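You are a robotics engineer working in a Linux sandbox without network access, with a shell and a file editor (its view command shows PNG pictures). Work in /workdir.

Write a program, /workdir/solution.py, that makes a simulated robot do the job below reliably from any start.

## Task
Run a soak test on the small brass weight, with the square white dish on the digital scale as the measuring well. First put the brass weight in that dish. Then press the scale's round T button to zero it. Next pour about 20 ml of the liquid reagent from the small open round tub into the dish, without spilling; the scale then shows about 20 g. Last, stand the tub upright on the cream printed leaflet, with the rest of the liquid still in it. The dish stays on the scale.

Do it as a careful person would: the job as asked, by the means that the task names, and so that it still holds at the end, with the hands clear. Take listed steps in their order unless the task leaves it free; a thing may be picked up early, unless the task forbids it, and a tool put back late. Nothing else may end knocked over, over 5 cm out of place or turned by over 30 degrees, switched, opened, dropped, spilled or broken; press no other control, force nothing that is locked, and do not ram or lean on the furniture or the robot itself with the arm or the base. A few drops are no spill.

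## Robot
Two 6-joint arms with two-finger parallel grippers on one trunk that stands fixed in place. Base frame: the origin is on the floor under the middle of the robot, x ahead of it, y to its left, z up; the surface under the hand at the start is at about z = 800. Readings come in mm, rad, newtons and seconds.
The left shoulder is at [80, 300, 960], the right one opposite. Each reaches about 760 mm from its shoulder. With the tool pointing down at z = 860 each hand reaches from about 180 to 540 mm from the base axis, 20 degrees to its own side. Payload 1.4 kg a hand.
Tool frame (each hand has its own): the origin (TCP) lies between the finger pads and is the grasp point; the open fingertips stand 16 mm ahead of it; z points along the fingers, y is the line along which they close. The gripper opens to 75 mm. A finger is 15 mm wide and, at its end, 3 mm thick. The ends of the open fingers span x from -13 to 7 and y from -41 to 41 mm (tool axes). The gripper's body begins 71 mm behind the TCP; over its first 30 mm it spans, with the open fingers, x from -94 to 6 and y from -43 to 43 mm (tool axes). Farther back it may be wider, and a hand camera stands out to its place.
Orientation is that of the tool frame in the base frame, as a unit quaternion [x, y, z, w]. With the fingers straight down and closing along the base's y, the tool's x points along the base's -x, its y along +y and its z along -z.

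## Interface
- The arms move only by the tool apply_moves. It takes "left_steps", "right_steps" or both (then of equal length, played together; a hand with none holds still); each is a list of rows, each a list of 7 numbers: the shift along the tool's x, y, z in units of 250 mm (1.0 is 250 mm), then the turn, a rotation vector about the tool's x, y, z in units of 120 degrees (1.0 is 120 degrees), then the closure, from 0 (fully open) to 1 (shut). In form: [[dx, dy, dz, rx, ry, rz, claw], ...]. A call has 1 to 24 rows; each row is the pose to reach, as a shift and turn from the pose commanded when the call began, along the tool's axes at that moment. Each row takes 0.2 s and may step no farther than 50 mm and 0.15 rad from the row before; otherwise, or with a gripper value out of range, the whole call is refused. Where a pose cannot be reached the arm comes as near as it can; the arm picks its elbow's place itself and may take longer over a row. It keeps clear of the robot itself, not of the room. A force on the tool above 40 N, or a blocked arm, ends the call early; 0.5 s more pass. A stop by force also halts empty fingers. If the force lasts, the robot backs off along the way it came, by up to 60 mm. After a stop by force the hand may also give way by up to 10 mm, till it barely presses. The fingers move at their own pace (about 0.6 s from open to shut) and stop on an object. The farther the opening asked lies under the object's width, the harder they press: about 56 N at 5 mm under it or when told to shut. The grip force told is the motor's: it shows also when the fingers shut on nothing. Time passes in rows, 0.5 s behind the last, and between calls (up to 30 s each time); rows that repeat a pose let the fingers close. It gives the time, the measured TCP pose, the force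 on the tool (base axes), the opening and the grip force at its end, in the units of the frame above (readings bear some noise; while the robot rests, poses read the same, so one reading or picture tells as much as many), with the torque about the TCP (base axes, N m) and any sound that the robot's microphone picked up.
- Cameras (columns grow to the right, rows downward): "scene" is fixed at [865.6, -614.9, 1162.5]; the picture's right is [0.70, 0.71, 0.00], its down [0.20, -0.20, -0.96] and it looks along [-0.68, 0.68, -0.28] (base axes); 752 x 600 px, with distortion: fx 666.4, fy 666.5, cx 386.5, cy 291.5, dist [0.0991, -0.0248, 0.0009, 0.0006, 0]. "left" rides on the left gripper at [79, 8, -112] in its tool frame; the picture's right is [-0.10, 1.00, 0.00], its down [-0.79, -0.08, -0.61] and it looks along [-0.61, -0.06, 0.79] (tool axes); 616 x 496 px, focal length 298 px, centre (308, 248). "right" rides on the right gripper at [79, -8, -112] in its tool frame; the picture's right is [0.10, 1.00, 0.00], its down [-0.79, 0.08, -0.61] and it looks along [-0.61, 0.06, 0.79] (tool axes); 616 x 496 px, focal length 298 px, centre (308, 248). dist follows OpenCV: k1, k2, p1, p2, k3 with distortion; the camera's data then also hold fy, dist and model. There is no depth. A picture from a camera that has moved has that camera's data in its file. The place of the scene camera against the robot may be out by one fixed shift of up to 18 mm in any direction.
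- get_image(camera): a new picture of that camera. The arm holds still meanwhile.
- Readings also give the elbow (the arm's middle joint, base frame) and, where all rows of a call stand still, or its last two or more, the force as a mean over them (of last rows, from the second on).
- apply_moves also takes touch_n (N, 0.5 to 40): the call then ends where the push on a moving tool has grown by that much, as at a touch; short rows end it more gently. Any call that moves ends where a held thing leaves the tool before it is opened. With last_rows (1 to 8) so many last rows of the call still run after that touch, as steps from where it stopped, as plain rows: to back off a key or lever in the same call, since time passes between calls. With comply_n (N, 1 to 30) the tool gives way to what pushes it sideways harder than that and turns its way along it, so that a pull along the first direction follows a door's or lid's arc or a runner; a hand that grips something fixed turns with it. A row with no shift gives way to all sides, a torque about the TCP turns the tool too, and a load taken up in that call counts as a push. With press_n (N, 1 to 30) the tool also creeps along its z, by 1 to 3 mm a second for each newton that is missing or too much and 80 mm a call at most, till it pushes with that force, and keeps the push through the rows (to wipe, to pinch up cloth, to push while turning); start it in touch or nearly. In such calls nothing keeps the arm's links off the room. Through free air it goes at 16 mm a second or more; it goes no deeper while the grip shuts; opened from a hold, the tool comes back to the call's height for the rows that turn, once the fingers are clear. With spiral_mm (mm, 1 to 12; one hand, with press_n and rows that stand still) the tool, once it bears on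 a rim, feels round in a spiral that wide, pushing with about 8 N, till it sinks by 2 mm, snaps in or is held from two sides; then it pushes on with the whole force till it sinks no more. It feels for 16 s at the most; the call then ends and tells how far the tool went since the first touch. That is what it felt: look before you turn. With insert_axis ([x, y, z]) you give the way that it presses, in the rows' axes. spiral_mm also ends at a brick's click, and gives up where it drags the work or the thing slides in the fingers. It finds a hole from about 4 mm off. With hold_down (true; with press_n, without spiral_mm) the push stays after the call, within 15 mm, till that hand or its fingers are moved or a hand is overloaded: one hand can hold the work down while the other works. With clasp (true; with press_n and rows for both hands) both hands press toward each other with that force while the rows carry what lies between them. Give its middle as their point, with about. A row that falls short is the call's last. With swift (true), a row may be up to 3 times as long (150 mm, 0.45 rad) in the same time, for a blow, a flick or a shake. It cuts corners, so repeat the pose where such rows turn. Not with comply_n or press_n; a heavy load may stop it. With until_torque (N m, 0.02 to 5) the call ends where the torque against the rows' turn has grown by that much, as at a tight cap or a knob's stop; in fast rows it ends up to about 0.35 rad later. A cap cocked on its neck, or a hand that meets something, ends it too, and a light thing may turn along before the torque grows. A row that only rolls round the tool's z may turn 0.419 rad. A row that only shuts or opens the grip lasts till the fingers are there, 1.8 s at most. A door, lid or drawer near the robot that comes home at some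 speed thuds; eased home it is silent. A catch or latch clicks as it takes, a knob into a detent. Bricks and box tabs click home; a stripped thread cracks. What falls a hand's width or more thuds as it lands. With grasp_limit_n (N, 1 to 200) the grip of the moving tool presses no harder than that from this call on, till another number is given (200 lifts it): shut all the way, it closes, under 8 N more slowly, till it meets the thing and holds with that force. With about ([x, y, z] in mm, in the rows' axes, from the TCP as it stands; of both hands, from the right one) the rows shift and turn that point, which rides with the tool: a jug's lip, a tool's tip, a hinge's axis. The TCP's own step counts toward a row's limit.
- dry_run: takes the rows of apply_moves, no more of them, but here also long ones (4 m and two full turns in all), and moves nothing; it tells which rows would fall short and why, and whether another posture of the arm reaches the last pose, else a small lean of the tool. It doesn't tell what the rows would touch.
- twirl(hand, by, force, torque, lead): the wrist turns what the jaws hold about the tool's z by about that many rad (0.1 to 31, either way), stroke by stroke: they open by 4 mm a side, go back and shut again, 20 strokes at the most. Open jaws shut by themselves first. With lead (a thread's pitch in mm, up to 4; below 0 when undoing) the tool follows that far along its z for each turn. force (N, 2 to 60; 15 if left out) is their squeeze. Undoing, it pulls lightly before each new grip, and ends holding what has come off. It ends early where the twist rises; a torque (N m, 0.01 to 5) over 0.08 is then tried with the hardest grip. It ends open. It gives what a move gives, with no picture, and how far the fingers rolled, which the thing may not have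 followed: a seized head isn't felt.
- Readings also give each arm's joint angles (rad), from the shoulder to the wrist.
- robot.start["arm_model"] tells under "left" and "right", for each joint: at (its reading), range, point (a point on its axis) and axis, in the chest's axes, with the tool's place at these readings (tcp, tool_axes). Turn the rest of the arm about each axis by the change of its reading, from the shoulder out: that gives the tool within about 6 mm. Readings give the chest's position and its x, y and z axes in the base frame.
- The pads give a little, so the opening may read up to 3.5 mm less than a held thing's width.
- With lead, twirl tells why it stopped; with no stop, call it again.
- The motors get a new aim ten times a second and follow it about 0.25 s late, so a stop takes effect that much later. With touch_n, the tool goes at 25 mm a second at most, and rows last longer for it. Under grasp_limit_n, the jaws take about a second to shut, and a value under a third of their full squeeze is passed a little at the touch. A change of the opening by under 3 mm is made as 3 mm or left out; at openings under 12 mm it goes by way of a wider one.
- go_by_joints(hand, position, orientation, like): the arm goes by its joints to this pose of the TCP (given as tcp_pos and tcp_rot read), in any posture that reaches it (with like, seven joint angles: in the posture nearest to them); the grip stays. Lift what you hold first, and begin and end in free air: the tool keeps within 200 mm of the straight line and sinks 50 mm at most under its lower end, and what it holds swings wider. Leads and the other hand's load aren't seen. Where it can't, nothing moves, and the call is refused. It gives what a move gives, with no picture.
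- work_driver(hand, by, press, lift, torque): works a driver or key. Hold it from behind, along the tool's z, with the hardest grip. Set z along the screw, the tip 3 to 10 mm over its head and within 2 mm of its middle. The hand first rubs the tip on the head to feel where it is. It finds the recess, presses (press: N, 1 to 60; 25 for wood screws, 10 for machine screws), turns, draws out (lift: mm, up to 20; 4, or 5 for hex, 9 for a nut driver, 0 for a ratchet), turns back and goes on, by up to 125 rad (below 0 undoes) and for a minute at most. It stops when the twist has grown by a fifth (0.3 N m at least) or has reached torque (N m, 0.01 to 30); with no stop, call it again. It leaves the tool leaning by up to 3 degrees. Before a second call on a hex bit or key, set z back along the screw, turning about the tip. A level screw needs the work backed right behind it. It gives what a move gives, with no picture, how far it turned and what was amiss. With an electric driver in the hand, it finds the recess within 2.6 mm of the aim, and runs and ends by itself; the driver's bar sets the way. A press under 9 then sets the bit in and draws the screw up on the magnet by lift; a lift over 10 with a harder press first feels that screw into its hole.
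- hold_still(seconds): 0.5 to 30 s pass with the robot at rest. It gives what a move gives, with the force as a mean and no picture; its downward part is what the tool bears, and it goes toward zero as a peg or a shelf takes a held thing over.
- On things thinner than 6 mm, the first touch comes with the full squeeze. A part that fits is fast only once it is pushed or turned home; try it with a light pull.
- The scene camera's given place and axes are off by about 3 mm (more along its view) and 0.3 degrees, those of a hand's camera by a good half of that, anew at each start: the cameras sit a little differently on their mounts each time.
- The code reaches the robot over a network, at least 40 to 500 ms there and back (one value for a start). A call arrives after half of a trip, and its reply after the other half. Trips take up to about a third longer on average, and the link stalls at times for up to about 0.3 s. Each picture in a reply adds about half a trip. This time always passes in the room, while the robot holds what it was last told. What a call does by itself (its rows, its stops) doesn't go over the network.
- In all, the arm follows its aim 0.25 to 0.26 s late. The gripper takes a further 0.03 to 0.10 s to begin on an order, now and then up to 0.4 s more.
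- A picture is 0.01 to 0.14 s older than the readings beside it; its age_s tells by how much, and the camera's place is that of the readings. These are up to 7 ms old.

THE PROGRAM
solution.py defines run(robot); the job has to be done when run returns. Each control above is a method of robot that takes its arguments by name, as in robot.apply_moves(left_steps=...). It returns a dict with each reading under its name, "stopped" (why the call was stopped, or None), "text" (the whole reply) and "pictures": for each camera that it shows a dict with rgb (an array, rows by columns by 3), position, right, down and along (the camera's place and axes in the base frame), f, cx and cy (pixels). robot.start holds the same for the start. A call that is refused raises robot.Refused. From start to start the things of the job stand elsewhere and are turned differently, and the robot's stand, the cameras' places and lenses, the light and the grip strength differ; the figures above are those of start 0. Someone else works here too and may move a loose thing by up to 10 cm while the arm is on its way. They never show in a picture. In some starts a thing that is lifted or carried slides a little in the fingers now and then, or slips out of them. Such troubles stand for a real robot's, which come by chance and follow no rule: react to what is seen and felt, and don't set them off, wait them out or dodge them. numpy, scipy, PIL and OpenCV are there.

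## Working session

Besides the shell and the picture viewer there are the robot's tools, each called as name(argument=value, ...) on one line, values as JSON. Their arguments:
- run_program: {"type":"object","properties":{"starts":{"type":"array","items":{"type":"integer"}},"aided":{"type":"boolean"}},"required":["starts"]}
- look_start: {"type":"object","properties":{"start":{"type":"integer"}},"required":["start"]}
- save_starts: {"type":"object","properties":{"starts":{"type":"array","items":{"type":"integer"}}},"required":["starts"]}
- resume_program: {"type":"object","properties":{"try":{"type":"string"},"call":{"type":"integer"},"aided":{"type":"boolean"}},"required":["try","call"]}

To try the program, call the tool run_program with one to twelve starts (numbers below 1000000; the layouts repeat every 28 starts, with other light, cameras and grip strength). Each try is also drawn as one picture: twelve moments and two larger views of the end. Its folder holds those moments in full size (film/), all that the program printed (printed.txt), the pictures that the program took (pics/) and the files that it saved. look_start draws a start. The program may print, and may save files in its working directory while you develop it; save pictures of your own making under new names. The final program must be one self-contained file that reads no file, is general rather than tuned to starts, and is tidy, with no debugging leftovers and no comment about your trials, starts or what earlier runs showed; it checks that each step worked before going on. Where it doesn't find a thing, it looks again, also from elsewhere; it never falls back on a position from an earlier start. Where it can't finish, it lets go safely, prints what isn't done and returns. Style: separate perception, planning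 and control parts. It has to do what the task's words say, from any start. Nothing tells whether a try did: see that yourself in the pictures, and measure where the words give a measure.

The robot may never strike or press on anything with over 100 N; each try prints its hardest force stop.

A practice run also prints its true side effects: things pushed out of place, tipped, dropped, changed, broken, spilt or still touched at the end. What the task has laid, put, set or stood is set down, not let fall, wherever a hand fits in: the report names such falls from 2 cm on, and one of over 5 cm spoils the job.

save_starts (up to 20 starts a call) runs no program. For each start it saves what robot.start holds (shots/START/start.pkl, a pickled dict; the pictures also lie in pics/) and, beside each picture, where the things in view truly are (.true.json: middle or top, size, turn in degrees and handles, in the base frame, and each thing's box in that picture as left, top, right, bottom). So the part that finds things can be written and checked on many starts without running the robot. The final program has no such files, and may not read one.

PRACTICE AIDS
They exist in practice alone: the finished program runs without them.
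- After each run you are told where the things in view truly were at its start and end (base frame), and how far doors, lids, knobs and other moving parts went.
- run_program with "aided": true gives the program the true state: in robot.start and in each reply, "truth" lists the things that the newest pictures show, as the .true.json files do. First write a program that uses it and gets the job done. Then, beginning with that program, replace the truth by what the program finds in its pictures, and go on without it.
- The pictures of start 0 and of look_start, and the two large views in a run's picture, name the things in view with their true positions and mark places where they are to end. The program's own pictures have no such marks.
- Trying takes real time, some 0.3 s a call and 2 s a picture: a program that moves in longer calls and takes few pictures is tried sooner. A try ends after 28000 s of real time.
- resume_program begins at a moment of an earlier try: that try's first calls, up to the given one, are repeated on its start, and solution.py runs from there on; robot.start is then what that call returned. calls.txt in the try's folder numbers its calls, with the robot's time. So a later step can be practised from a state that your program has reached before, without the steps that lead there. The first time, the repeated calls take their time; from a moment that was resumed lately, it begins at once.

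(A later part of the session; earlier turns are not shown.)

View /workdir/pics/m0.png

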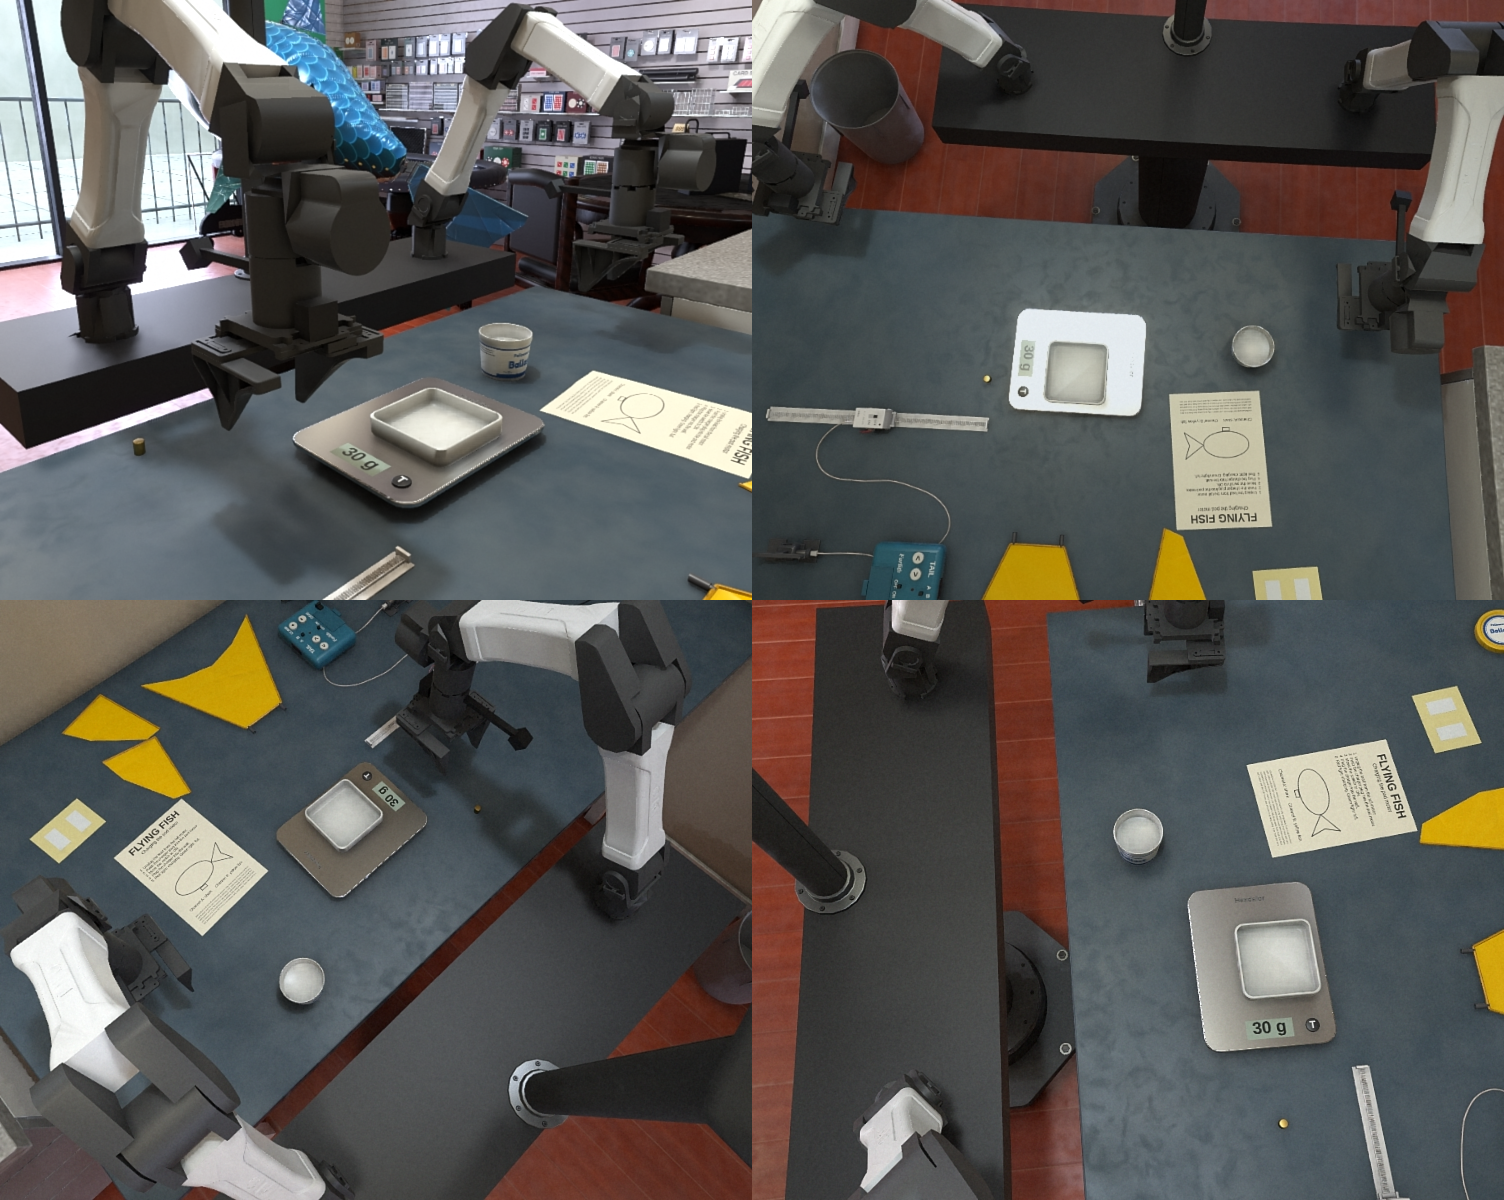

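View /workdir/pics/m1.png

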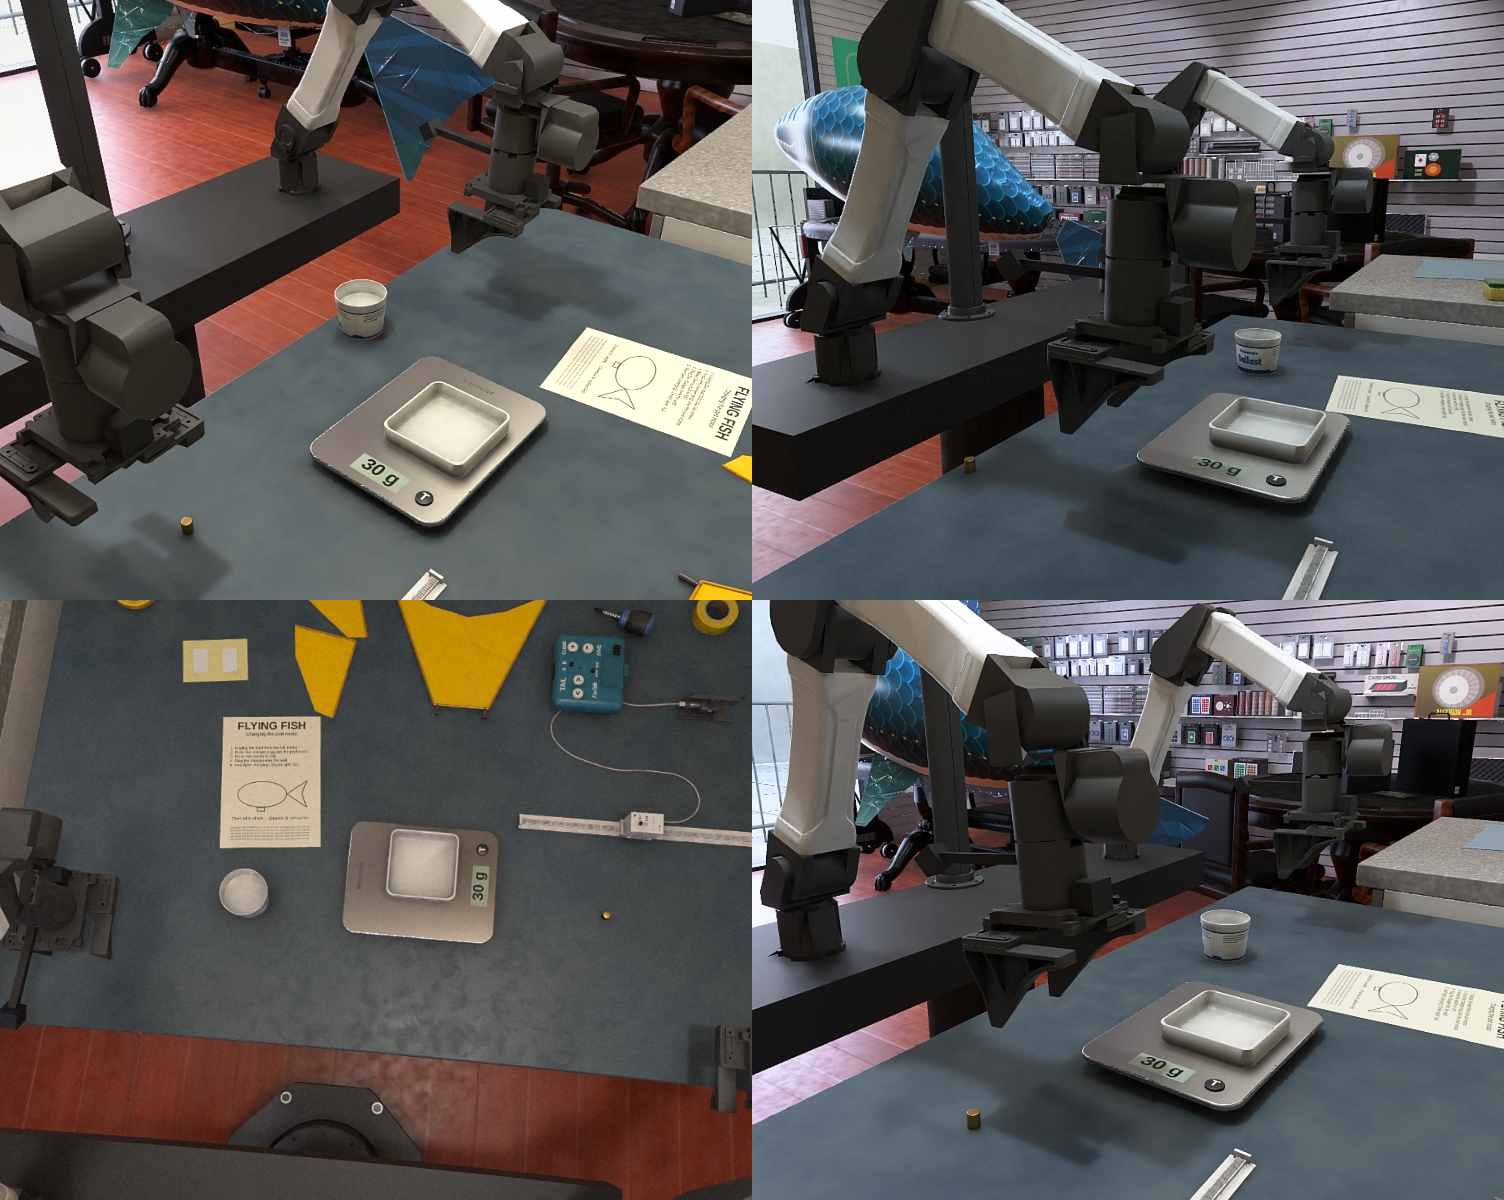

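View /workdir/pics/m2.png

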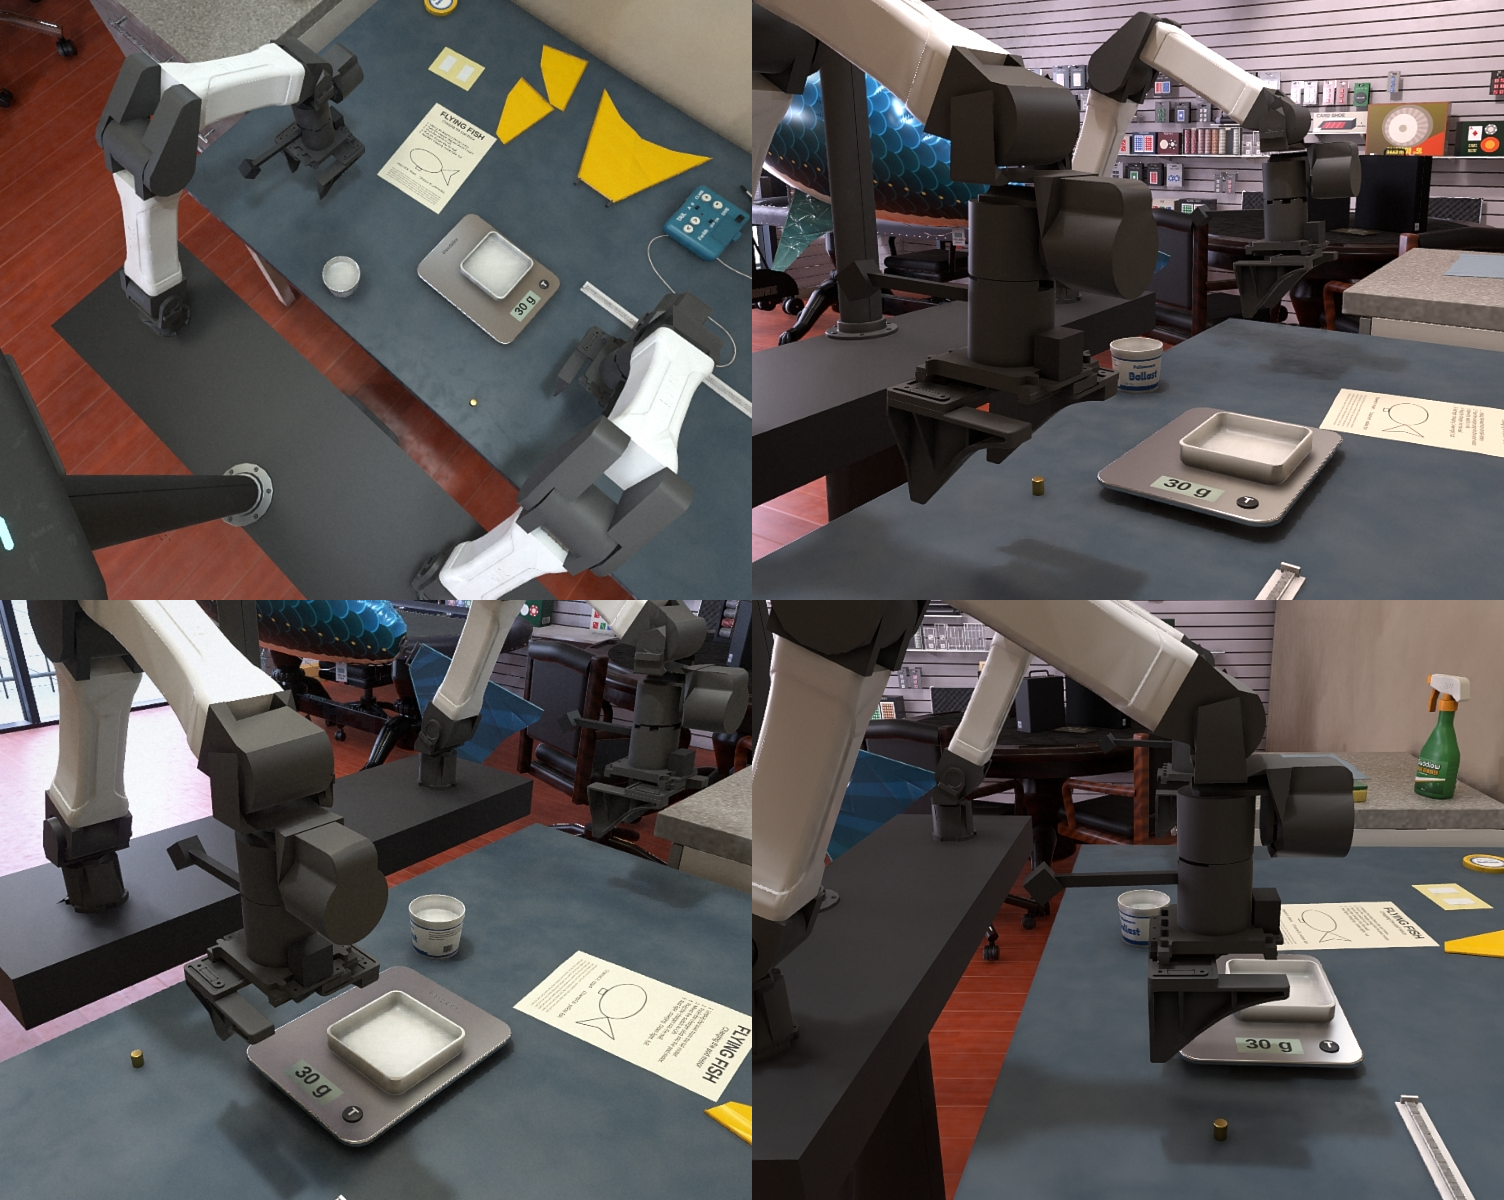

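```bash
cd /workdir; python3 -c "
import pickle,json,numpy as np
for s in range(28):
    st=pickle.load(open(f'shots/{s}/start.pkl','rb'))
    T={}
    for c in ['left','right','scene']:
        for t in json.load(open(f'shots/{s}/pics/000_{c}.true.json'))['things']: T[t['name']]=t
    print(s,st['left_tcp_pos'],st['right_tcp_pos'],st['right_tcp_rot'],st['chest position'],st['pictures']['left']['f'],st['pictures']['right']['f'],st['pictures']['scene']['f'],st['pictures']['scene']['rgb'].shape, 'dist' in st['pictures']['left'], T['instruction leaflet']['own_corners'][:2])
for k,v in T.items(): print(v)
"
python3 -c "
from PIL import Image
im=Image.new('RGB',(1500,1000))
im.paste(Image.open('shots/9/pics/000_scene.png').crop((330,310,630,540)).resize((900,690),Image.LANCZOS),(0,0))
im.paste(Image.open('shots/4/pics/000_scene.png').crop((310,260,410,360)).resize((500,500),Image.LANCZOS),(900,0))
im.paste(Image.open('shots/10/pics/000_scene.png').crop((390,275,490,375)).resize((500,500),Image.LANCZOS),(900,500))
im.save('pics/z.png')"
```

```text
0 [397.6, 299.9, 885.6] [396.5, -302.3, 884.3] [0.0, 1.0, -0.001, 0.0] [-0.1, 0.1, 960.0] 297.9 297.9 666.4 (600, 752, 3) False [[478.0, 154.0, 800.0], [493.0, 4.0, 800.0]]
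1 [397.9, 302.7, 885.2] [285.9, -572.9, 887.1] [0.002, 1.0, -0.008, 0.002] [-0.1, 0.1, 960.0] 297.9 297.9 630.5 (600, 752, 3) False [[578.0, 154.0, 800.0], [593.0, 4.0, 800.0]]
2 [398.0, 299.5, 885.8] [397.8, -299.6, 884.4] [-0.004, 1.0, -0.003, 0.001] [0.0, 0.1, 960.1] 297.9 297.9 576.0 (600, 752, 3) False [[478.0, 204.0, 800.0], [493.0, 54.0, 800.0]]
3 [398.2, 299.7, 885.4] [268.2, -588.5, 887.4] [0.002, 1.0, -0.01, 0.002] [0.0, 0.1, 960.0] 297.9 297.9 794.4 (600, 752, 3) False [[528.0, 154.0, 800.0], [543.0, 4.0, 800.0]]
4 [398.4, 297.4, 885.3] [397.3, -301.9, 884.3] [-0.001, 1.0, -0.003, 0.001] [0.0, -0.0, 960.0] 297.9 297.9 793.7 (600, 752, 3) False [[578.0, 304.0, 800.0], [593.0, 154.0, 800.0]]
5 [396.7, 297.2, 885.5] [398.5, -299.8, 884.6] [-0.004, 1.0, -0.003, 0.003] [0.0, 0.1, 959.9] 297.9 297.9 633.3 (600, 752, 3) False [[528.0, 154.0, 800.0], [543.0, 4.0, 800.0]]
6 [396.8, 299.3, 885.7] [274.2, -584.1, 886.9] [0.001, 1.0, -0.009, 0.0] [0.2, -0.2, 960.1] 297.9 297.9 753.0 (600, 752, 3) False [[578.0, 154.0, 800.0], [593.0, 4.0, 800.0]]
7 [393.4, 303.0, 890.5] [398.2, -302.7, 888.2] [0.001, 1.0, -0.003, 0.002] [0.1, 0.1, 960.1] 297.9 297.9 700.3 (600, 752, 3) False [[528.0, 154.0, 800.0], [543.0, 4.0, 800.0]]
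8 [397.1, 303.2, 885.2] [397.5, -301.1, 884.0] [-0.003, 1.0, -0.004, 0.002] [0.1, -0.1, 960.0] 297.9 297.9 535.7 (600, 752, 3) False [[528.0, 254.0, 800.0], [543.0, 104.0, 800.0]]
9 [395.8, 301.3, 890.2] [399.2, -302.5, 884.7] [0.0, 1.0, -0.003, 0.005] [-0.0, -0.1, 959.9] 297.9 297.9 771.1 (600, 752, 3) False [[528.0, 254.0, 800.0], [543.0, 104.0, 800.0]]
10 [393.6, 297.5, 892.3] [398.8, -302.6, 884.6] [0.0, 1.0, -0.001, 0.004] [-0.1, 0.1, 960.1] 297.9 297.9 728.5 (600, 752, 3) False [[478.0, 104.0, 800.0], [493.0, -46.0, 800.0]]
11 [397.6, 303.3, 885.4] [397.0, -300.4, 884.4] [-0.003, 1.0, 0.0, 0.001] [-0.1, -0.0, 959.9] 297.9 297.9 699.8 (600, 752, 3) False [[528.0, 154.0, 800.0], [543.0, 4.0, 800.0]]
12 [398.4, 300.3, 885.2] [397.5, -299.5, 884.2] [-0.005, 1.0, -0.003, 0.001] [-0.1, -0.1, 959.9] 297.9 297.9 718.5 (600, 752, 3) False [[578.0, 154.0, 800.0], [593.0, 4.0, 800.0]]
13 [392.9, 297.5, 890.1] [397.5, -302.5, 884.8] [-0.001, 1.0, -0.003, 0.002] [-0.0, 0.0, 960.0] 297.9 297.9 705.0 (600, 752, 3) False [[478.0, 104.0, 800.0], [493.0, -46.0, 800.0]]
14 [395.8, 298.3, 887.0] [397.9, -302.9, 884.7] [0.001, 1.0, -0.004, 0.003] [-0.0, -0.1, 960.0] 297.9 297.9 672.0 (600, 752, 3) False [[528.0, 154.0, 800.0], [543.0, 4.0, 800.0]]
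15 [397.5, 296.7, 885.7] [397.7, -301.6, 884.6] [0.0, 1.0, 0.002, 0.002] [-0.1, 0.0, 959.8] 297.9 297.9 685.5 (600, 752, 3) False [[528.0, 104.0, 800.0], [543.0, -46.0, 800.0]]
16 [397.1, 303.1, 886.1] [397.3, -303.3, 884.7] [0.002, 1.0, -0.004, 0.001] [0.1, 0.0, 960.1] 297.9 297.9 658.2 (600, 752, 3) False [[528.0, 154.0, 800.0], [543.0, 4.0, 800.0]]
17 [396.1, 297.4, 886.0] [397.6, -297.0, 884.8] [-0.004, 1.0, 0.005, 0.002] [0.1, 0.0, 959.9] 297.9 297.9 635.9 (600, 752, 3) False [[578.0, 104.0, 800.0], [593.0, -46.0, 800.0]]
18 [397.8, 302.5, 884.5] [397.3, -302.7, 882.7] [-0.001, 1.0, -0.003, 0.0] [0.1, 0.0, 960.2] 297.9 297.9 643.3 (600, 752, 3) False [[528.0, 154.0, 800.0], [543.0, 4.0, 800.0]]
19 [396.6, 300.8, 884.8] [393.8, -299.4, 884.3] [-0.004, 1.0, -0.003, -0.007] [0.1, -0.0, 960.0] 297.9 297.9 751.0 (600, 752, 3) False [[528.0, 204.0, 800.0], [543.0, 54.0, 800.0]]
20 [396.8, 297.5, 885.9] [219.6, -614.9, 882.0] [0.0, 1.0, -0.003, -0.004] [0.2, 0.1, 960.0] 297.9 297.9 782.8 (600, 752, 3) False [[478.0, 104.0, 800.0], [493.0, -46.0, 800.0]]
21 [397.4, 297.6, 885.8] [397.2, -303.0, 885.0] [0.0, 1.0, -0.003, 0.001] [0.0, 0.3, 960.0] 297.9 297.9 642.0 (600, 752, 3) False [[528.0, 154.0, 800.0], [543.0, 4.0, 800.0]]
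22 [395.2, 299.9, 889.8] [397.1, -303.0, 884.5] [0.0, 1.0, -0.003, 0.001] [-0.0, 0.3, 960.0] 297.9 297.9 727.8 (600, 752, 3) False [[528.0, 104.0, 800.0], [543.0, -46.0, 800.0]]
23 [396.4, 299.7, 885.8] [397.3, -302.5, 884.8] [0.0, 1.0, -0.003, 0.001] [0.0, 0.0, 959.8] 297.9 297.9 708.6 (600, 752, 3) False [[528.0, 154.0, 800.0], [543.0, 4.0, 800.0]]
24 [394.6, 297.7, 886.9] [397.7, -303.0, 884.6] [-0.001, 1.0, -0.004, 0.002] [-0.2, 0.0, 960.1] 297.9 297.9 680.5 (600, 752, 3) False [[528.0, 154.0, 800.0], [543.0, 4.0, 800.0]]
25 [398.9, 299.7, 884.9] [395.4, -299.1, 884.6] [-0.005, 1.0, -0.003, -0.003] [-0.0, -0.0, 960.2] 297.9 297.9 729.2 (600, 752, 3) False [[528.0, 154.0, 800.0], [543.0, 4.0, 800.0]]
26 [397.2, 300.8, 885.8] [270.5, -588.3, 886.2] [0.0, 1.0, -0.005, 0.003] [0.1, 0.0, 960.0] 297.9 297.9 796.4 (600, 752, 3) False [[528.0, 154.0, 800.0], [543.0, 4.0, 800.0]]
27 [396.9, 298.0, 884.6] [397.3, -303.2, 884.5] [0.0, 1.0, -0.004, 0.002] [-0.0, -0.1, 960.1] 297.9 297.9 703.6 (600, 752, 3) False [[528.0, 254.0, 800.0], [543.0, 104.0, 800.0]]
{'name': 'brass ballast weight', 'centre': [305.0, -131.0, 807.0], 'size': [11.0, 11.0, 14.0], 'yaw': 120.0, 'tilt': 0, 'foot_top_z': [800.0, 814.0], 'box': [443, 263, 451, 273]}
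{'name': 'parts dish', 'centre': [520.0, -50.0, 829.0], 'size': [100.0, 100.0, 22.0], 'yaw': 0.0, 'tilt': 0, 'foot_top_z': [818.0, 840.0], 'box': [247, 253, 330, 331]}
{'name': 'kitchen scale tare button', 'centre': [555.0, -136.0, 819.0], 'handles': [[555.0, -136.0, 821.0]], 'moves': 'slides', 'axis': [0.0, 0.0, -1.0], 'now': -0.0, 'shut_open': [0.0, 2.0], 'box': [273, 232, 285, 243]}
{'name': 'ballast tub', 'centre': [340.0, 111.0, 829.0], 'size': [67.0, 67.0, 57.0], 'yaw': -162.0, 'tilt': 0, 'foot_top_z': [800.0, 857.0], 'box': [373, 394, 427, 450]}
{'name': 'instruction leaflet', 'centre': [640.0, 190.0, 800.0], 'corners': [[737.0, 276.0, 800.0], [528.0, 254.0, 800.0], [543.0, 104.0, 800.0], [752.0, 126.0, 800.0]], 'top_z': 801.0, 'own_corners': [[528.0, 254.0, 800.0], [543.0, 104.0, 800.0], [752.0, 126.0, 800.0], [737.0, 276.0, 800.0]], 'lies_open': 1.0, 'box': [68, 394, 252, 517]}
{'name': 'pod motor', 'centre': [614.0, -364.0, 823.0], 'size': [41.0, 41.0, 53.0], 'yaw': 0.0, 'tilt': 90, 'foot_top_z': [802.0, 844.0], 'box': [260, 83, 288, 124]}
{'name': 'toothed track', 'centre': [610.0, -365.0, 802.0], 'moves': 'slides', 'axis': [0.0, -1.0, 0.0], 'now': -0.0, 'shut_open': [-130.0, 140.0], 'box': [244, 25, 298, 207]}
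{'name': 'kitchen scale', 'centre': [500.0, -50.0, 809.0], 'size': [170.0, 220.0, 18.0], 'yaw': 0.0, 'tilt': 0, 'foot_top_z': [800.0, 818.0], 'box': [230, 223, 373, 379]}
{'name': 'tail lead', 'centre': [734.0, -346.0, 804.0], 'corners': [[764.0, -231.0, 801.0], [617.0, -405.0, 829.0], [669.0, -454.0, 801.0], [817.0, -293.0, 801.0]], 'top_z': 830.0, 'box': [142, 60, 276, 171]}
{'name': 'charger plug', 'centre': [560.0, -631.0, 805.0], 'size': [9.0, 9.0, 40.0], 'yaw': 0.0, 'tilt': 90, 'foot_top_z': [800.0, 809.0], 'box': [333, -20, 340, -4]}
{'name': 'tail left key', 'centre': [808.0, -262.0, 831.0], 'handles': [[808.0, -262.0, 834.0]], 'moves': 'slides', 'axis': [-0.02, 0.0, -1.0], 'now': -0.0, 'shut_open': [0.0, 2.0], 'box': [125, 132, 136, 142]}
{'name': 'tail lead plug', 'centre': [810.0, -421.0, 817.0], 'size': [7.0, 5.0, 9.0], 'yaw': 180.0, 'tilt': 90, 'foot_top_z': [815.0, 819.0], 'box': [157, 56, 163, 63]}
{'name': 'tail right key', 'centre': [830.0, -262.0, 831.0], 'handles': [[830.0, -262.0, 833.0]], 'moves': 'slides', 'axis': [-0.02, 0.0, -1.0], 'now': -0.0, 'shut_open': [0.0, 2.0], 'box': [111, 130, 123, 140]}
{'name': 'sticky tab', 'centre': [827.0, 322.0, 801.0], 'size': [40.0, 22.0, 0.0], 'yaw': 8.0, 'tilt': 0, 'foot_top_z': [801.0, 801.0], 'box': [-12, 533, 1, 553]}
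{'name': 'release card', 'centre': [830.0, 300.0, 800.0], 'size': [70.0, 100.0, 1.0], 'yaw': 8.0, 'tilt': 0, 'foot_top_z': [800.0, 801.0], 'box': [-12, 481, 26, 567]}
{'name': 'rocker arm', 'centre': [810.0, -460.0, 840.0], 'moves': 'turns', 'axis': [0.0, 1.0, 0.0], 'pivot': [810.0, -460.0, 831.0], 'now': -0.0, 'shut_open': [0.0, 35.0], 'box': [151, 3, 170, 50]}
```

View /workdir/pics/z.png

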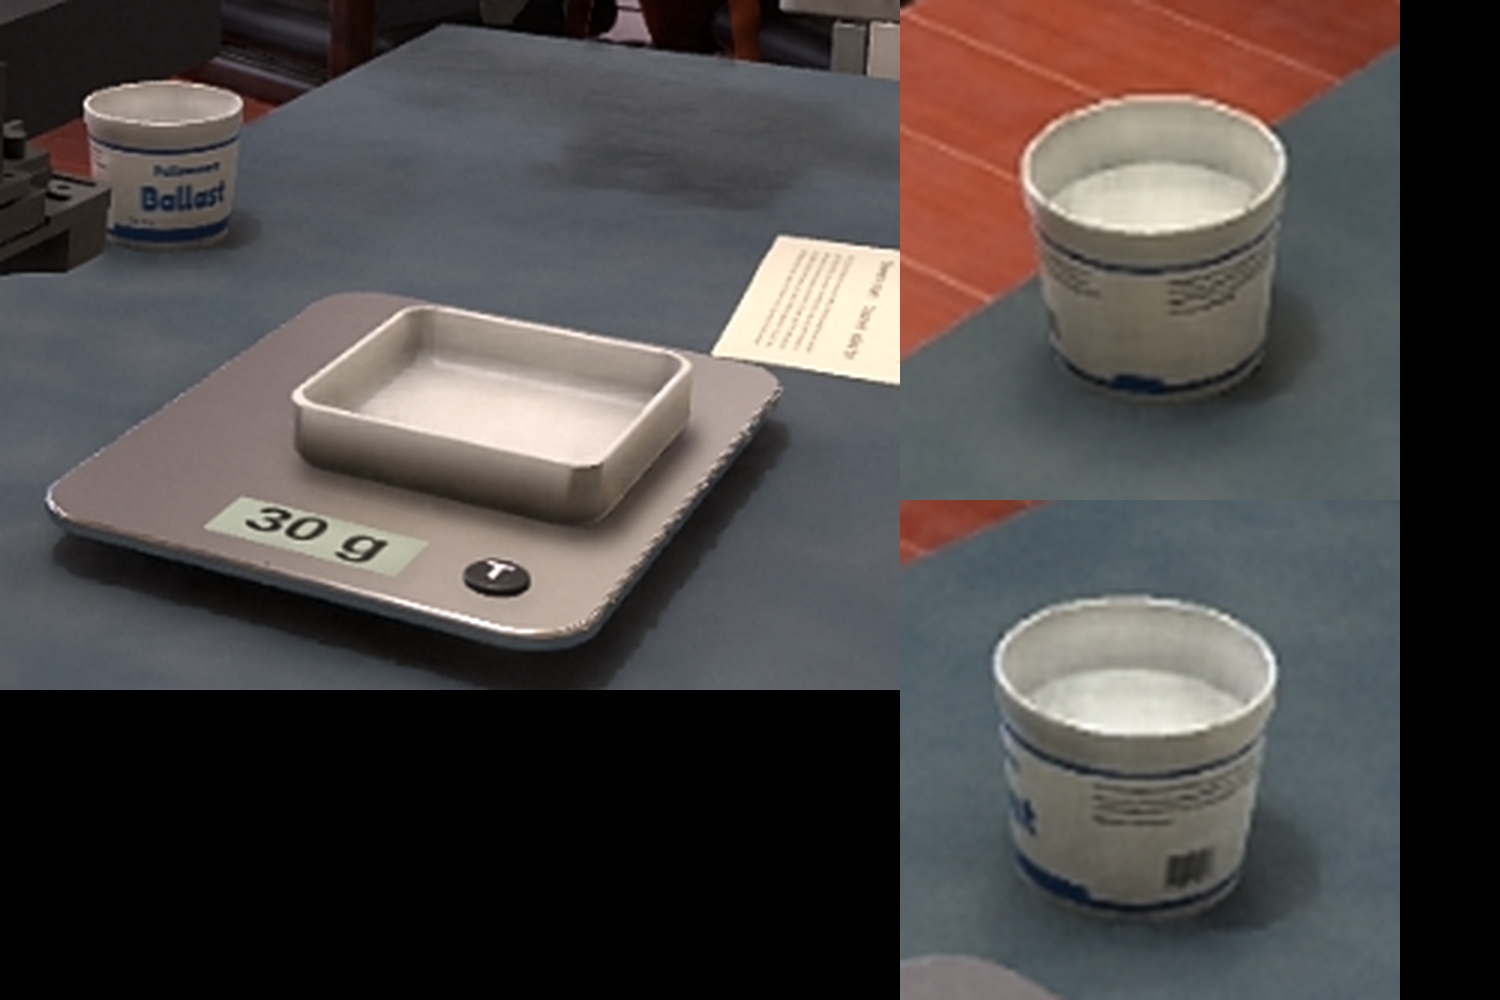

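```bash
mkdir -p /workdir/dev && cd /workdir/dev && cat > kin.py <<'E'
import numpy as np, pickle, time
from scipy.spatial.transform import Rotation as Rot

def unit(v):
    v = np.asarray(v, float)
    return v / np.linalg.norm(v)

def rotv(v):
    v = np.asarray(v, float)
    a = np.sqrt(v @ v)
    if a < 1e-12:
        return np.eye(3)
    x, y, z = v / a
    K = np.array([[0, -z, y], [z, 0, -x], [-y, x, 0]])
    return np.eye(3) + np.sin(a) * K + (1 - np.cos(a)) * (K @ K)

def logr(R):
    return Rot.from_matrix(R).as_rotvec()

def tool_axes(heading, lean, roll=0.0):
    """fingers down, leaning forward by lean toward heading"""
    down = np.diag([-1.0, 1.0, -1.0])
    return rotv([0, 0, heading]) @ rotv([0, -lean, 0]) @ down @ rotv([0, 0, roll])

class Chain:
    USED = [0, 1, 3, 4, 5, 6]
    def __init__(self, start, side):
        m = start['arm_model'][side]
        o = np.array(start['chest position'], float)
        A = np.array(start['chest axes'], float).T
        self.at = np.array(m['at'])[self.USED]
        self.lo, self.hi = np.array(m['range'])[self.USED].T
        self.point = np.array(m['point'])[self.USED] @ A.T + o
        self.axis = np.array([unit(a) for a in np.array(m['axis'])[self.USED] @ A.T])
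        self.tcp = A @ np.array(m['tcp']) + o
        self.R = Rot.from_matrix(A @ np.array(m['tool_axes']).T).as_matrix()
    def fk(self, q, full=False):
        R, t = np.eye(3), np.zeros(3)
        P, W = [], []
        for p, a, d in zip(self.point, self.axis, q - self.at):
            P.append(R @ p + t); W.append(R @ a)
            S = rotv(a * d)
            t = R @ (p - S @ p) + t
            R = R @ S
        if full:
            return R @ self.tcp + t, R @ self.R, np.array(P), np.array(W)
        return R @ self.tcp + t, R @ self.R
    def ik(self, p, R, q=None):
        q = (self.at if q is None else q).copy()
        for _ in range(60):
            p1, R1, P, W = self.fk(q, True)
            e = np.r_[p - p1, 200 * logr(R @ R1.T)]
            if e @ e < 0.01: break
            J = np.vstack([np.cross(W, p1 - P).T, 200 * W.T])
            dq = np.linalg.solve(J.T @ J + 25 * np.eye(6), J.T @ e)
            q = np.clip(q + dq / max(1, np.abs(dq).max() / 0.4), self.lo, self.hi)
        return q, np.sqrt(e @ e)
E
cat > probe_base.py <<'E'
LOG=[]
def rec(tag, r, **kw):
    d={k:v for k,v in r.items()}
    d['tag']=tag; d.update(kw)
    LOG.append(d)
    return r
def save():
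    pickle.dump(LOG,open('log.pkl','wb'))
class H:
    def __init__(s, robot, side):
        s.robot=robot; s.side=side; s.r=robot.start
        s.p,s.R=s.meas(); s.claw=0
        s.ch=Chain(robot.start,side)
    def meas(s):
        return np.array(s.r[s.side+'_tcp_pos']), Rot.from_quat(s.r[s.side+'_tcp_rot']).as_matrix()
    def go(s,p,R=None,claw=None,step=40,ang=0.13,hold=0,**kw):
        p=np.array(p,float); R=s.R if R is None else R
        if claw is not None: s.claw=claw
        w=logr(s.R.T@R); d=p-s.p
        n=int(max(1,np.ceil(np.linalg.norm(d)/step),np.ceil(np.linalg.norm(w)/ang)))
        poses=[(s.p+d*i/n, s.R@rotv(w*i/n)) for i in range(1,n+1)]+[(p,R)]*hold
        return s.path(poses,**kw)
    def path(s,poses,**kw):
        while poses:
            part,poses=poses[:24],poses[24:]
            rows=[list(s.R.T@(a-s.p)/250)+list(logr(s.R.T@B)/np.radians(120))+[s.claw] for a,B in part]
            rows=[[float(x) for x in r] for r in rows]
            s.r=s.robot.apply_moves(**{s.side+'_steps':rows},**kw)
            s.p,s.R=part[-1]
            rec('move',s.r,side=s.side,cmd=(s.p,s.R))
            m,M=s.meas()
            print(s.side,'t',s.r['clock'],'cmd',s.p.round(1),'err',(m-s.p).round(1),np.degrees(logr(M@s.R.T)).round(1),'F',s.r[s.side+'_force'],'w',s.r[s.side+'_width'],s.r[s.side+'_finger_force'],s.r['stopped'],list(s.r.get('pictures',{})))
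            if s.r['stopped']:
                print(s.r['text'][:600]); s.p,s.R=m,M
                break
        return s.r
    def pic(s,cam=None):
        r=s.robot.get_image(camera=cam or s.side)
        rec('pic',r,side=s.side)
        return r
E
cat > p1.py <<'E'
def run(robot):
    rec('start',robot.start)
    D=np.radians
    T={t['name']:t for t in robot.start['truth']} if isinstance(robot.start['truth'],list) else None
    print(robot.start['truth'])
    R=H(robot,'right'); L=H(robot,'left')
    r=R.go(R.p+[0,0,100]); print(r['text']); print(r.keys())
    r=R.pic(); print(r['text']); print(r.keys())
    L.go(L.p+[0,0,100])
    for p,hd,ln in [((400,-300,1000),0,20),((420,-250,1050),15,35),((480,-200,1000),15,35),((480,-200,930),15,35),((500,-230,880),15,20),((500,-230,900),60,30),((450,-200,950),-30,10),((400,-200,950),15,0),((350,-300,1000),15,30)]:
        R.go(p,tool_axes(D(hd),D(ln))); R.pic()
    R.pic('scene')
    R.go((300,-400,1000),tool_axes(0,0.3))
    for p,hd,ln in [((400,150,1000),-20,20),((420,50,1050),-35,35),((480,-50,1000),-35,45),((480,-100,930),-45,45),((480,-100,930),-45,10),((450,-100,950),-80,40),((450,-50,950),0,30),((400,-50,950),-45,0),((350,0,1000),-45,30)]:
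        L.go(p,tool_axes(D(hd),D(ln))); L.pic()
    L.pic('scene')
    save()
E
cat kin.py probe_base.py p1.py > ../solution.py
python3 - <<'E'
from kin import *
st=pickle.load(open('../shots/0/start.pkl','rb'))
D=np.radians
c=Chain(st,'right')
for p,hd,ln in [((400,-300,1000),0,20),((420,-250,1050),15,35),((480,-200,1000),15,35),((480,-200,930),15,35),((500,-230,880),15,20),((500,-230,900),60,30),((450,-200,950),-30,10),((400,-200,950),15,0),((350,-300,1000),15,30)]:
    q,e=c.ik(np.array(p,float),tool_axes(D(hd),D(ln))); print(q.round(2),round(e,1))
c=Chain(st,'left')
for p,hd,ln in [((400,150,1000),-20,20),((420,50,1050),-35,35),((480,-50,1000),-35,45),((480,-100,930),-45,45),((480,-100,930),-45,10),((450,-100,950),-80,40),((450,-50,950),0,30),((400,-50,950),-45,0),((350,0,1000),-45,30)]:
    q,e=c.ik(np.array(p,float),tool_axes(D(hd),D(ln))); print(q.round(2),round(e,1))
E
```

```text
[-0.    0.11  1.63  1.05  1.57 -0.  ] 0.0
[ 0.11 -0.02  1.64  0.92  1.49 -0.12] 0.0
[ 0.23  0.22  1.57  0.74  1.55 -0.03] 0.0
[ 0.23  0.25  1.81  0.47  1.55 -0.03] 0.0
[ 0.15  0.56  1.5   0.73  1.53 -0.1 ] 0.0
[ 0.07  0.51  1.51  0.8   1.14 -0.9 ] 0.0
[0.23 0.52 1.27 1.23 1.69 0.74] 0.0
[0.28 0.5  1.32 1.32 1.57 0.02] 0.0
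[-0.05 -0.23  1.99  0.88  1.42 -0.27] 0.0
[0.42 0.23 1.49 1.08 1.59 0.07] 0.0
[ 0.61  0.27  1.31  0.95  1.57 -0.  ] 0.0
[0.71 0.54 1.21 0.61 1.64 0.07] 0.1
[ 0.76  0.7   1.23  0.43  1.55 -0.02] 0.0
[ 0.76  1.11  0.43  1.34  1.57 -0.02] 68.8
[ 0.72  0.79  0.93  0.84  1.15 -0.56] 0.0
[0.79 0.84 0.78 1.14 1.93 0.72] 0.0
[0.8  1.03 0.43 1.41 1.57 0.01] 77.8
[0.8  0.24 1.51 0.86 1.58 0.02] 0.0
```

```bash
cd /workdir/dev && sed -i 's/((480,-100,930),-45,10)/((420,-30,930),-45,15)/; s/((400,-50,950),-45,0)/((360,20,930),-45,0)/' p1.py && cat kin.py probe_base.py p1.py > ../solution.py
```

```text
(no output)
```

run_program(starts=[0], aided=true)

```text
start 0: the program ran to its end; ended at 47 s after 42 calls; force stops 0; side effects: none; picture: runs/003_start0/film.png
truly, at the start (base frame, mm): brass ballast weight middle [263.0, -362.0, 807.0], turned 31.0 degrees; parts dish middle [470.0, -150.0, 829.0], turned 0.0 degrees; kitchen scale tare button middle [505.0, -236.0, 819.0], slid to -0.0 (shut 0.0, open 2.0); ballast tub middle [402.0, 62.0, 829.0], turned 85.0 degrees; instruction leaflet middle [590.0, 90.0, 800.0], its own corners [[478.0, 154.0, 800.0], [493.0, 4.0, 800.0], [702.0, 26.0, 800.0], [687.0, 176.0, 800.0]], 100% lying open; kitchen scale middle [450.0, -150.0, 809.0], turned 0.0 degrees; toothed track middle [560.0, -465.0, 802.0], slid to -0.0 (shut -130.0, open 140.0); tail lead middle [684.0, -446.0, 804.0]; sponge middle [690.0, 560.0, 876.0]; release card middle [780.0, 200.0, 800.0], turned 8.0 degrees; sticky tab middle [783.0, 178.0, 801.0], turned 8.0 degrees; rocker arm middle [760.0, -560.0, 840.0], turned to -0.0 degrees (shut 0.0, open 35.0)
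truly, at the end (base frame, mm): brass ballast weight middle [263.0, -362.0, 807.0], turned 31.0 degrees; parts dish middle [470.0, -150.0, 829.0], turned 0.0 degrees; kitchen scale tare button middle [505.0, -236.0, 819.0], slid to -0.0 (shut 0.0, open 2.0); ballast tub middle [402.0, 62.0, 829.0], turned 85.0 degrees; instruction leaflet middle [590.0, 90.0, 800.0], its own corners [[478.0, 154.0, 800.0], [493.0, 4.0, 800.0], [702.0, 26.0, 800.0], [687.0, 176.0, 800.0]], 100% lying open; kitchen scale middle [450.0, -150.0, 809.0], turned 0.0 degrees; pod motor middle [564.0, -464.0, 823.0], turned 0.0 degrees; toothed track middle [560.0, -465.0, 802.0], slid to -0.0 (shut -130.0, open 140.0); tail lead middle [684.0, -446.0, 804.0]; charger plug middle [510.0, -731.0, 805.0], turned 0.0 degrees
truly, parts that move: kitchen scale tare button slides from 0 (shut) to 2 (open) mm: -0 at the start, -0 to -0 on the way, -0 at the end; toothed track slides from -130 (shut) to 140 (open) mm: -0 at the start, -0 to -0 on the way, -0 at the end; rocker arm turns from 0 (shut) to 35 (open) degrees: -0 at the start, -0 to -0 on the way, -0 at the end; tail left key slides from 0 (shut) to 2 (open) mm: -0 at the start, -0 to -0 on the way, -0 at the end; tail right key slides from 0 (shut) to 2 (open) mm: -0 at the start, -0 to -0 on the way, -0 at the end; pod power switch slides from 0 (shut) to 6 (open) mm: 0 at the start, 0 to 0 on the way, 0 at the end; climb key slides from 0 (shut) to 2 (open) mm: -0 at the start, -0 to -0 on the way, -0 at the end; battery lid turns from 0 (shut) to 105 (open) degrees: -0 at the start, -0 to -0 on the way, -0 at the end
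t_force', 'right_ft_torque', 'right_width', 'right_finger_force', 'right_joint angles', 'right_elbow', "right joints allow a turn about the tool's z of", 'chest position', 'chest axes', 'truth', 'pictures'])
taken
dict_keys(['stopped', 'text', 'taken', 'truth', 'pictures'])
left t 3.2 cmd [397.6 299.9 985.6] err [-1.6 -1.1 -5. ] [-0.1  0.8 -0.1] F [-3.2, 0.7, -2.5] w 75.1 0.0 None []
right t 4.6 cmd [ 400. -300. 1000.] err [ 1.4 -1.3 -0.7] [-0.2  0.3 -0. ] F [6.0, -1.1, 3.4] w 75.1 0.0 None []
right t 6.4 cmd [ 420. -250. 1050.] err [ 1.3 -2.  -2.4] [-0.2  0.7 -0.5] F [2.5, 0.3, 0.8] w 75.1 0.1 None []
right t 8.2 cmd [ 480. -200. 1000.] err [-4.1  0.5  0.4] [0.1 0.5 0.2] F [-7.3, -3.4, -2.6] w 75.1 0.1 None []
right t 9.8 cmd [ 480. -200.  930.] err [0.9 0.8 5.1] [ 0.3 -0.4  0.2] F [1.1, 0.4, 2.6] w 75.1 0.0 None []
right t 11.9 cmd [ 500. -230.  880.] err [-1.1  3.   2.3] [ 0.  -0.6 -0.1] F [-6.5, -0.6, -0.3] w 75.1 0.0 None []
right t 14.5 cmd [ 500. -230.  900.] err [-2.5 -0.1 -6.9] [-0.2  0.8 -0.2] F [-2.3, 1.3, -1.9] w 75.1 0.0 None []
right t 18.4 cmd [ 450. -200.  950.] err [-0.5 -1.2  2.3] [ 0.4 -0.4  0. ] F [-8.6, -3.0, -2.4] w 75.1 0.0 None []
right t 21.0 cmd [ 400. -200.  950.] err [ 3.9 -1.5 -0.5] [-0.3 -0.3 -0.5] F [3.4, 0.7, 1.4] w 75.1 0.0 None []
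right t 23.3 cmd [ 350. -300. 1000.] err [1.  0.4 0.1] [-0.4  0.  -0.2] F [-2.2, 2.2, -1.1] w 75.1 0.0 None []
right t 25.5 cmd [ 300. -400. 1000.] err [0.5 1.1 0.5] [ 0.3 -0.1  0.1] F [-1.0, 1.2, -3.1] w 75.1 0.2 None []
left t 27.1 cmd [ 400.  150. 1000.] err [-0.3 -0.4 -2.6] [ 0.1  0.9 -0.1] F [2.5, 0.3, 0.5] w 75.1 0.1 None []
left t 29.0 cmd [ 420.   50. 1050.] err [-2.   3.3  0. ] [0.3 0.3 0.7] F [-6.3, 4.8, -6.0] w 75.1 0.1 None []
left t 31.0 cmd [ 480.  -50. 1000.] err [-1.2  5.3  1.3] [-0.2  0.4 -0.1] F [-8.2, 8.0, -3.3] w 75.1 0.1 None []
left t 32.8 cmd [ 480. -100.  930.] err [1.7 4.2 8.1] [-0.5 -0.4  0.6] F [-1.6, 2.4, 1.9] w 75.1 0.1 None []
left t 35.0 cmd [420. -30. 930.] err [-2.3 -1.   4.4] [-0.3 -0.2 -0.1] F [-10.2, 9.0, -4.1] w 75.1 0.2 None []
left t 37.5 cmd [ 450. -100.  950.] err [-1.5  0.9 -5.3] [0.7 0.4 0.2] F [-2.9, 2.0, -1.1] w 75.1 0.0 None []
left t 41.1 cmd [450. -50. 950.] err [1.  0.5 4.4] [-0.4 -0.3 -0.1] F [-8.3, 10.4, -4.8] w 75.1 0.0 None []
left t 43.9 cmd [360.  20. 930.] err [ 3.1 -0.2 -4.8] [ 0.6 -0.   0.3] F [8.6, -7.6, 1.9] w 75.1 0.1 None []
left t 46.1 cmd [ 350.    0. 1000.] err [ 1.7 -0.5 -1.6] [ 0.5  0.7 -0.3] F [2.4, -2.3, 1.6] w 75.1 0.0 None []
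```

```bash
cd /workdir; ls runs/003_start0 runs/003_start0/pics | head -60; cat runs/003_start0/calls.txt | head -8; sed -n 2,32p runs/003_start0/printed.txt | cut -c1-400
cat > dev/mont.py <<'E'
import sys,glob
from PIL import Image,ImageDraw
def mont(files,out,cols=3,w=500):
    ims=[Image.open(f).convert('RGB') for f in files]
    h=int(w*0.805)
    M=Image.new('RGB',(cols*w,h*((len(ims)+cols-1)//cols)))
    for i,(im,f) in enumerate(zip(ims,files)):
        im=im.resize((w,h),Image.LANCZOS); ImageDraw.Draw(im).text((4,4),'/'.join(f.split('/')[-3:]),fill=(255,255,0))
        M.paste(im,(w*(i%cols),h*(i//cols)))
    M.save(out)
if __name__=='__main__':
    mont(sys.argv[3:],'/workdir/pics/m.png',int(sys.argv[1]),int(sys.argv[2]))
E
python3 dev/mont.py 4 450 $(ls runs/003_start0/pics/*.png | tail -n +4)
```

```text
runs/003_start0:
calls.txt
film
film.png
log.pkl
pics
printed.txt
solution.py

runs/003_start0/pics:
000_left.json
000_left.png
000_right.json
000_right.png
000_scene.json
000_scene.png
002_right.json
002_right.png
005_right.json
005_right.png
008_right.json
008_right.png
010_right.json
010_right.png
012_right.json
012_right.png
015_right.json
015_right.png
017_right.json
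017_right.png
020_right.json
020_right.png
022_right.json
022_right.png
024_right.json
024_right.png
026_scene.json
026_scene.png
029_left.json
029_left.png
031_left.json
031_left.png
034_left.json
034_left.png
036_left.json
036_left.png
039_left.json
039_left.png
041_left.json
041_left.png
044_left.json
044_left.png
046_left.json
046_left.png
049_left.json
049_left.png
050_scene.json
050_scene.png
1 1.4 s apply_moves
2 1.6 s get_image
3 3.2 s apply_moves
4 4.6 s apply_moves
5 4.8 s get_image
6 6.4 s apply_moves
7 6.7 s get_image
8 8.2 s apply_moves
right t 1.4 cmd [ 396.5 -302.3  984.3] err [ 0.1 -0.1 -4.4] [-0.  1. -0.] F [-5.1, -0.3, -4.2] w 75.1 0.0 None []
clock: 1.4
left_tcp_pos: [397.6, 299.7, 885.6]
left_tcp_rot: [0.004, 1.0, 0.004, 0.002]
left_force: [-0.4, 0.0, -0.4]
left_ft_torque: [-0.03, 0.02, -0.01]
left_width: 75.1
left_finger_force: 0.0
left_joint angles: [0.005, 0.466, 0.0, 1.627, 1.047, 1.578, -0.003]
left_elbow: [198.0, 299.3, 1195.8]
right_tcp_pos: [396.6, -302.4, 979.9]
right_tcp_rot: [0.0, 1.0, -0.001, -0.009]
right_force: [-5.1, -0.3, -4.2]
right_ft_torque: [0.01, -0.07, 0.02]
right_width: 75.1
right_finger_force: 0.0
right_joint angles: [-0.005, 0.443, 0.0, 1.285, 1.431, 1.573, -0.003]
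right_elbow: [193.2, -301.0, 1198.0]
right joints allow a turn about the tool's z of: [2.094, -2.094]
chest position: [-0.1, 0.1, 960.0]
chest axes: [[1.0, 0.0, 0.0], [0.0, 1.0, 0.0], [0.0, 0.0, 1.0]]
dict_keys(['stopped', 'text', 'clock', 'left_tcp_pos', 'left_tcp_rot', 'left_force', 'left_ft_torque', 'left_width', 'left_finger_force', 'left_joint angles', 'left_elbow', 'right_tcp_pos', 'right_tcp_rot', 'right_force', 'right_ft_torque', 'right_width', 'right_finger_force', 'right_joint angles', 'right_elbow', "right joints allow a turn about the tool's z of", 'chest position', 'chest axes', 't
taken
dict_keys(['stopped', 'text', 'taken', 'truth', 'pictures'])
left t 3.2 cmd [397.6 299.9 985.6] err [-1.6 -1.1 -5. ] [-0.1  0.8 -0.1] F [-3.2, 0.7, -2.5] w 75.1 0.0 None []
right t 4.6 cmd [ 400. -300. 1000.] err [ 1.4 -1.3 -0.7] [-0.2  0.3 -0. ] F [6.0, -1.1, 3.4] w 75.1 0.0 None []
right t 6.4 cmd [ 420. -250. 1050.] err [ 1.3 -2.  -2.4] [-0.2  0.7 -0.5] F [2.5, 0.3, 0.8] w 75.1 0.1 None []
right t 8.2 cmd [ 480. -200. 1000.] err [-4.1  0.5  0.4] [0.1 0.5 0.2] F [-7.3, -3.4, -2.6] w 75.1 0.1 None []
right t 9.8 cmd [ 480. -200.  930.] err [0.9 0.8 5.1] [ 0.3 -0.4  0.2] F [1.1, 0.4, 2.6] w 75.1 0.0 None []
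right t 11.9 cmd [ 500. -230.  880.] err [-1.1  3.   2.3] [ 0.  -0.6 -0.1] F [-6.5, -0.6, -0.3] w 75.1 0.0 None []
right t 14.5 cmd [ 500. -230.  900.] err [-2.5 -0.1 -6.9] [-0.2  0.8 -0.2] F [-2.3, 1.3, -1.9] w 75.1 0.0 None []
```

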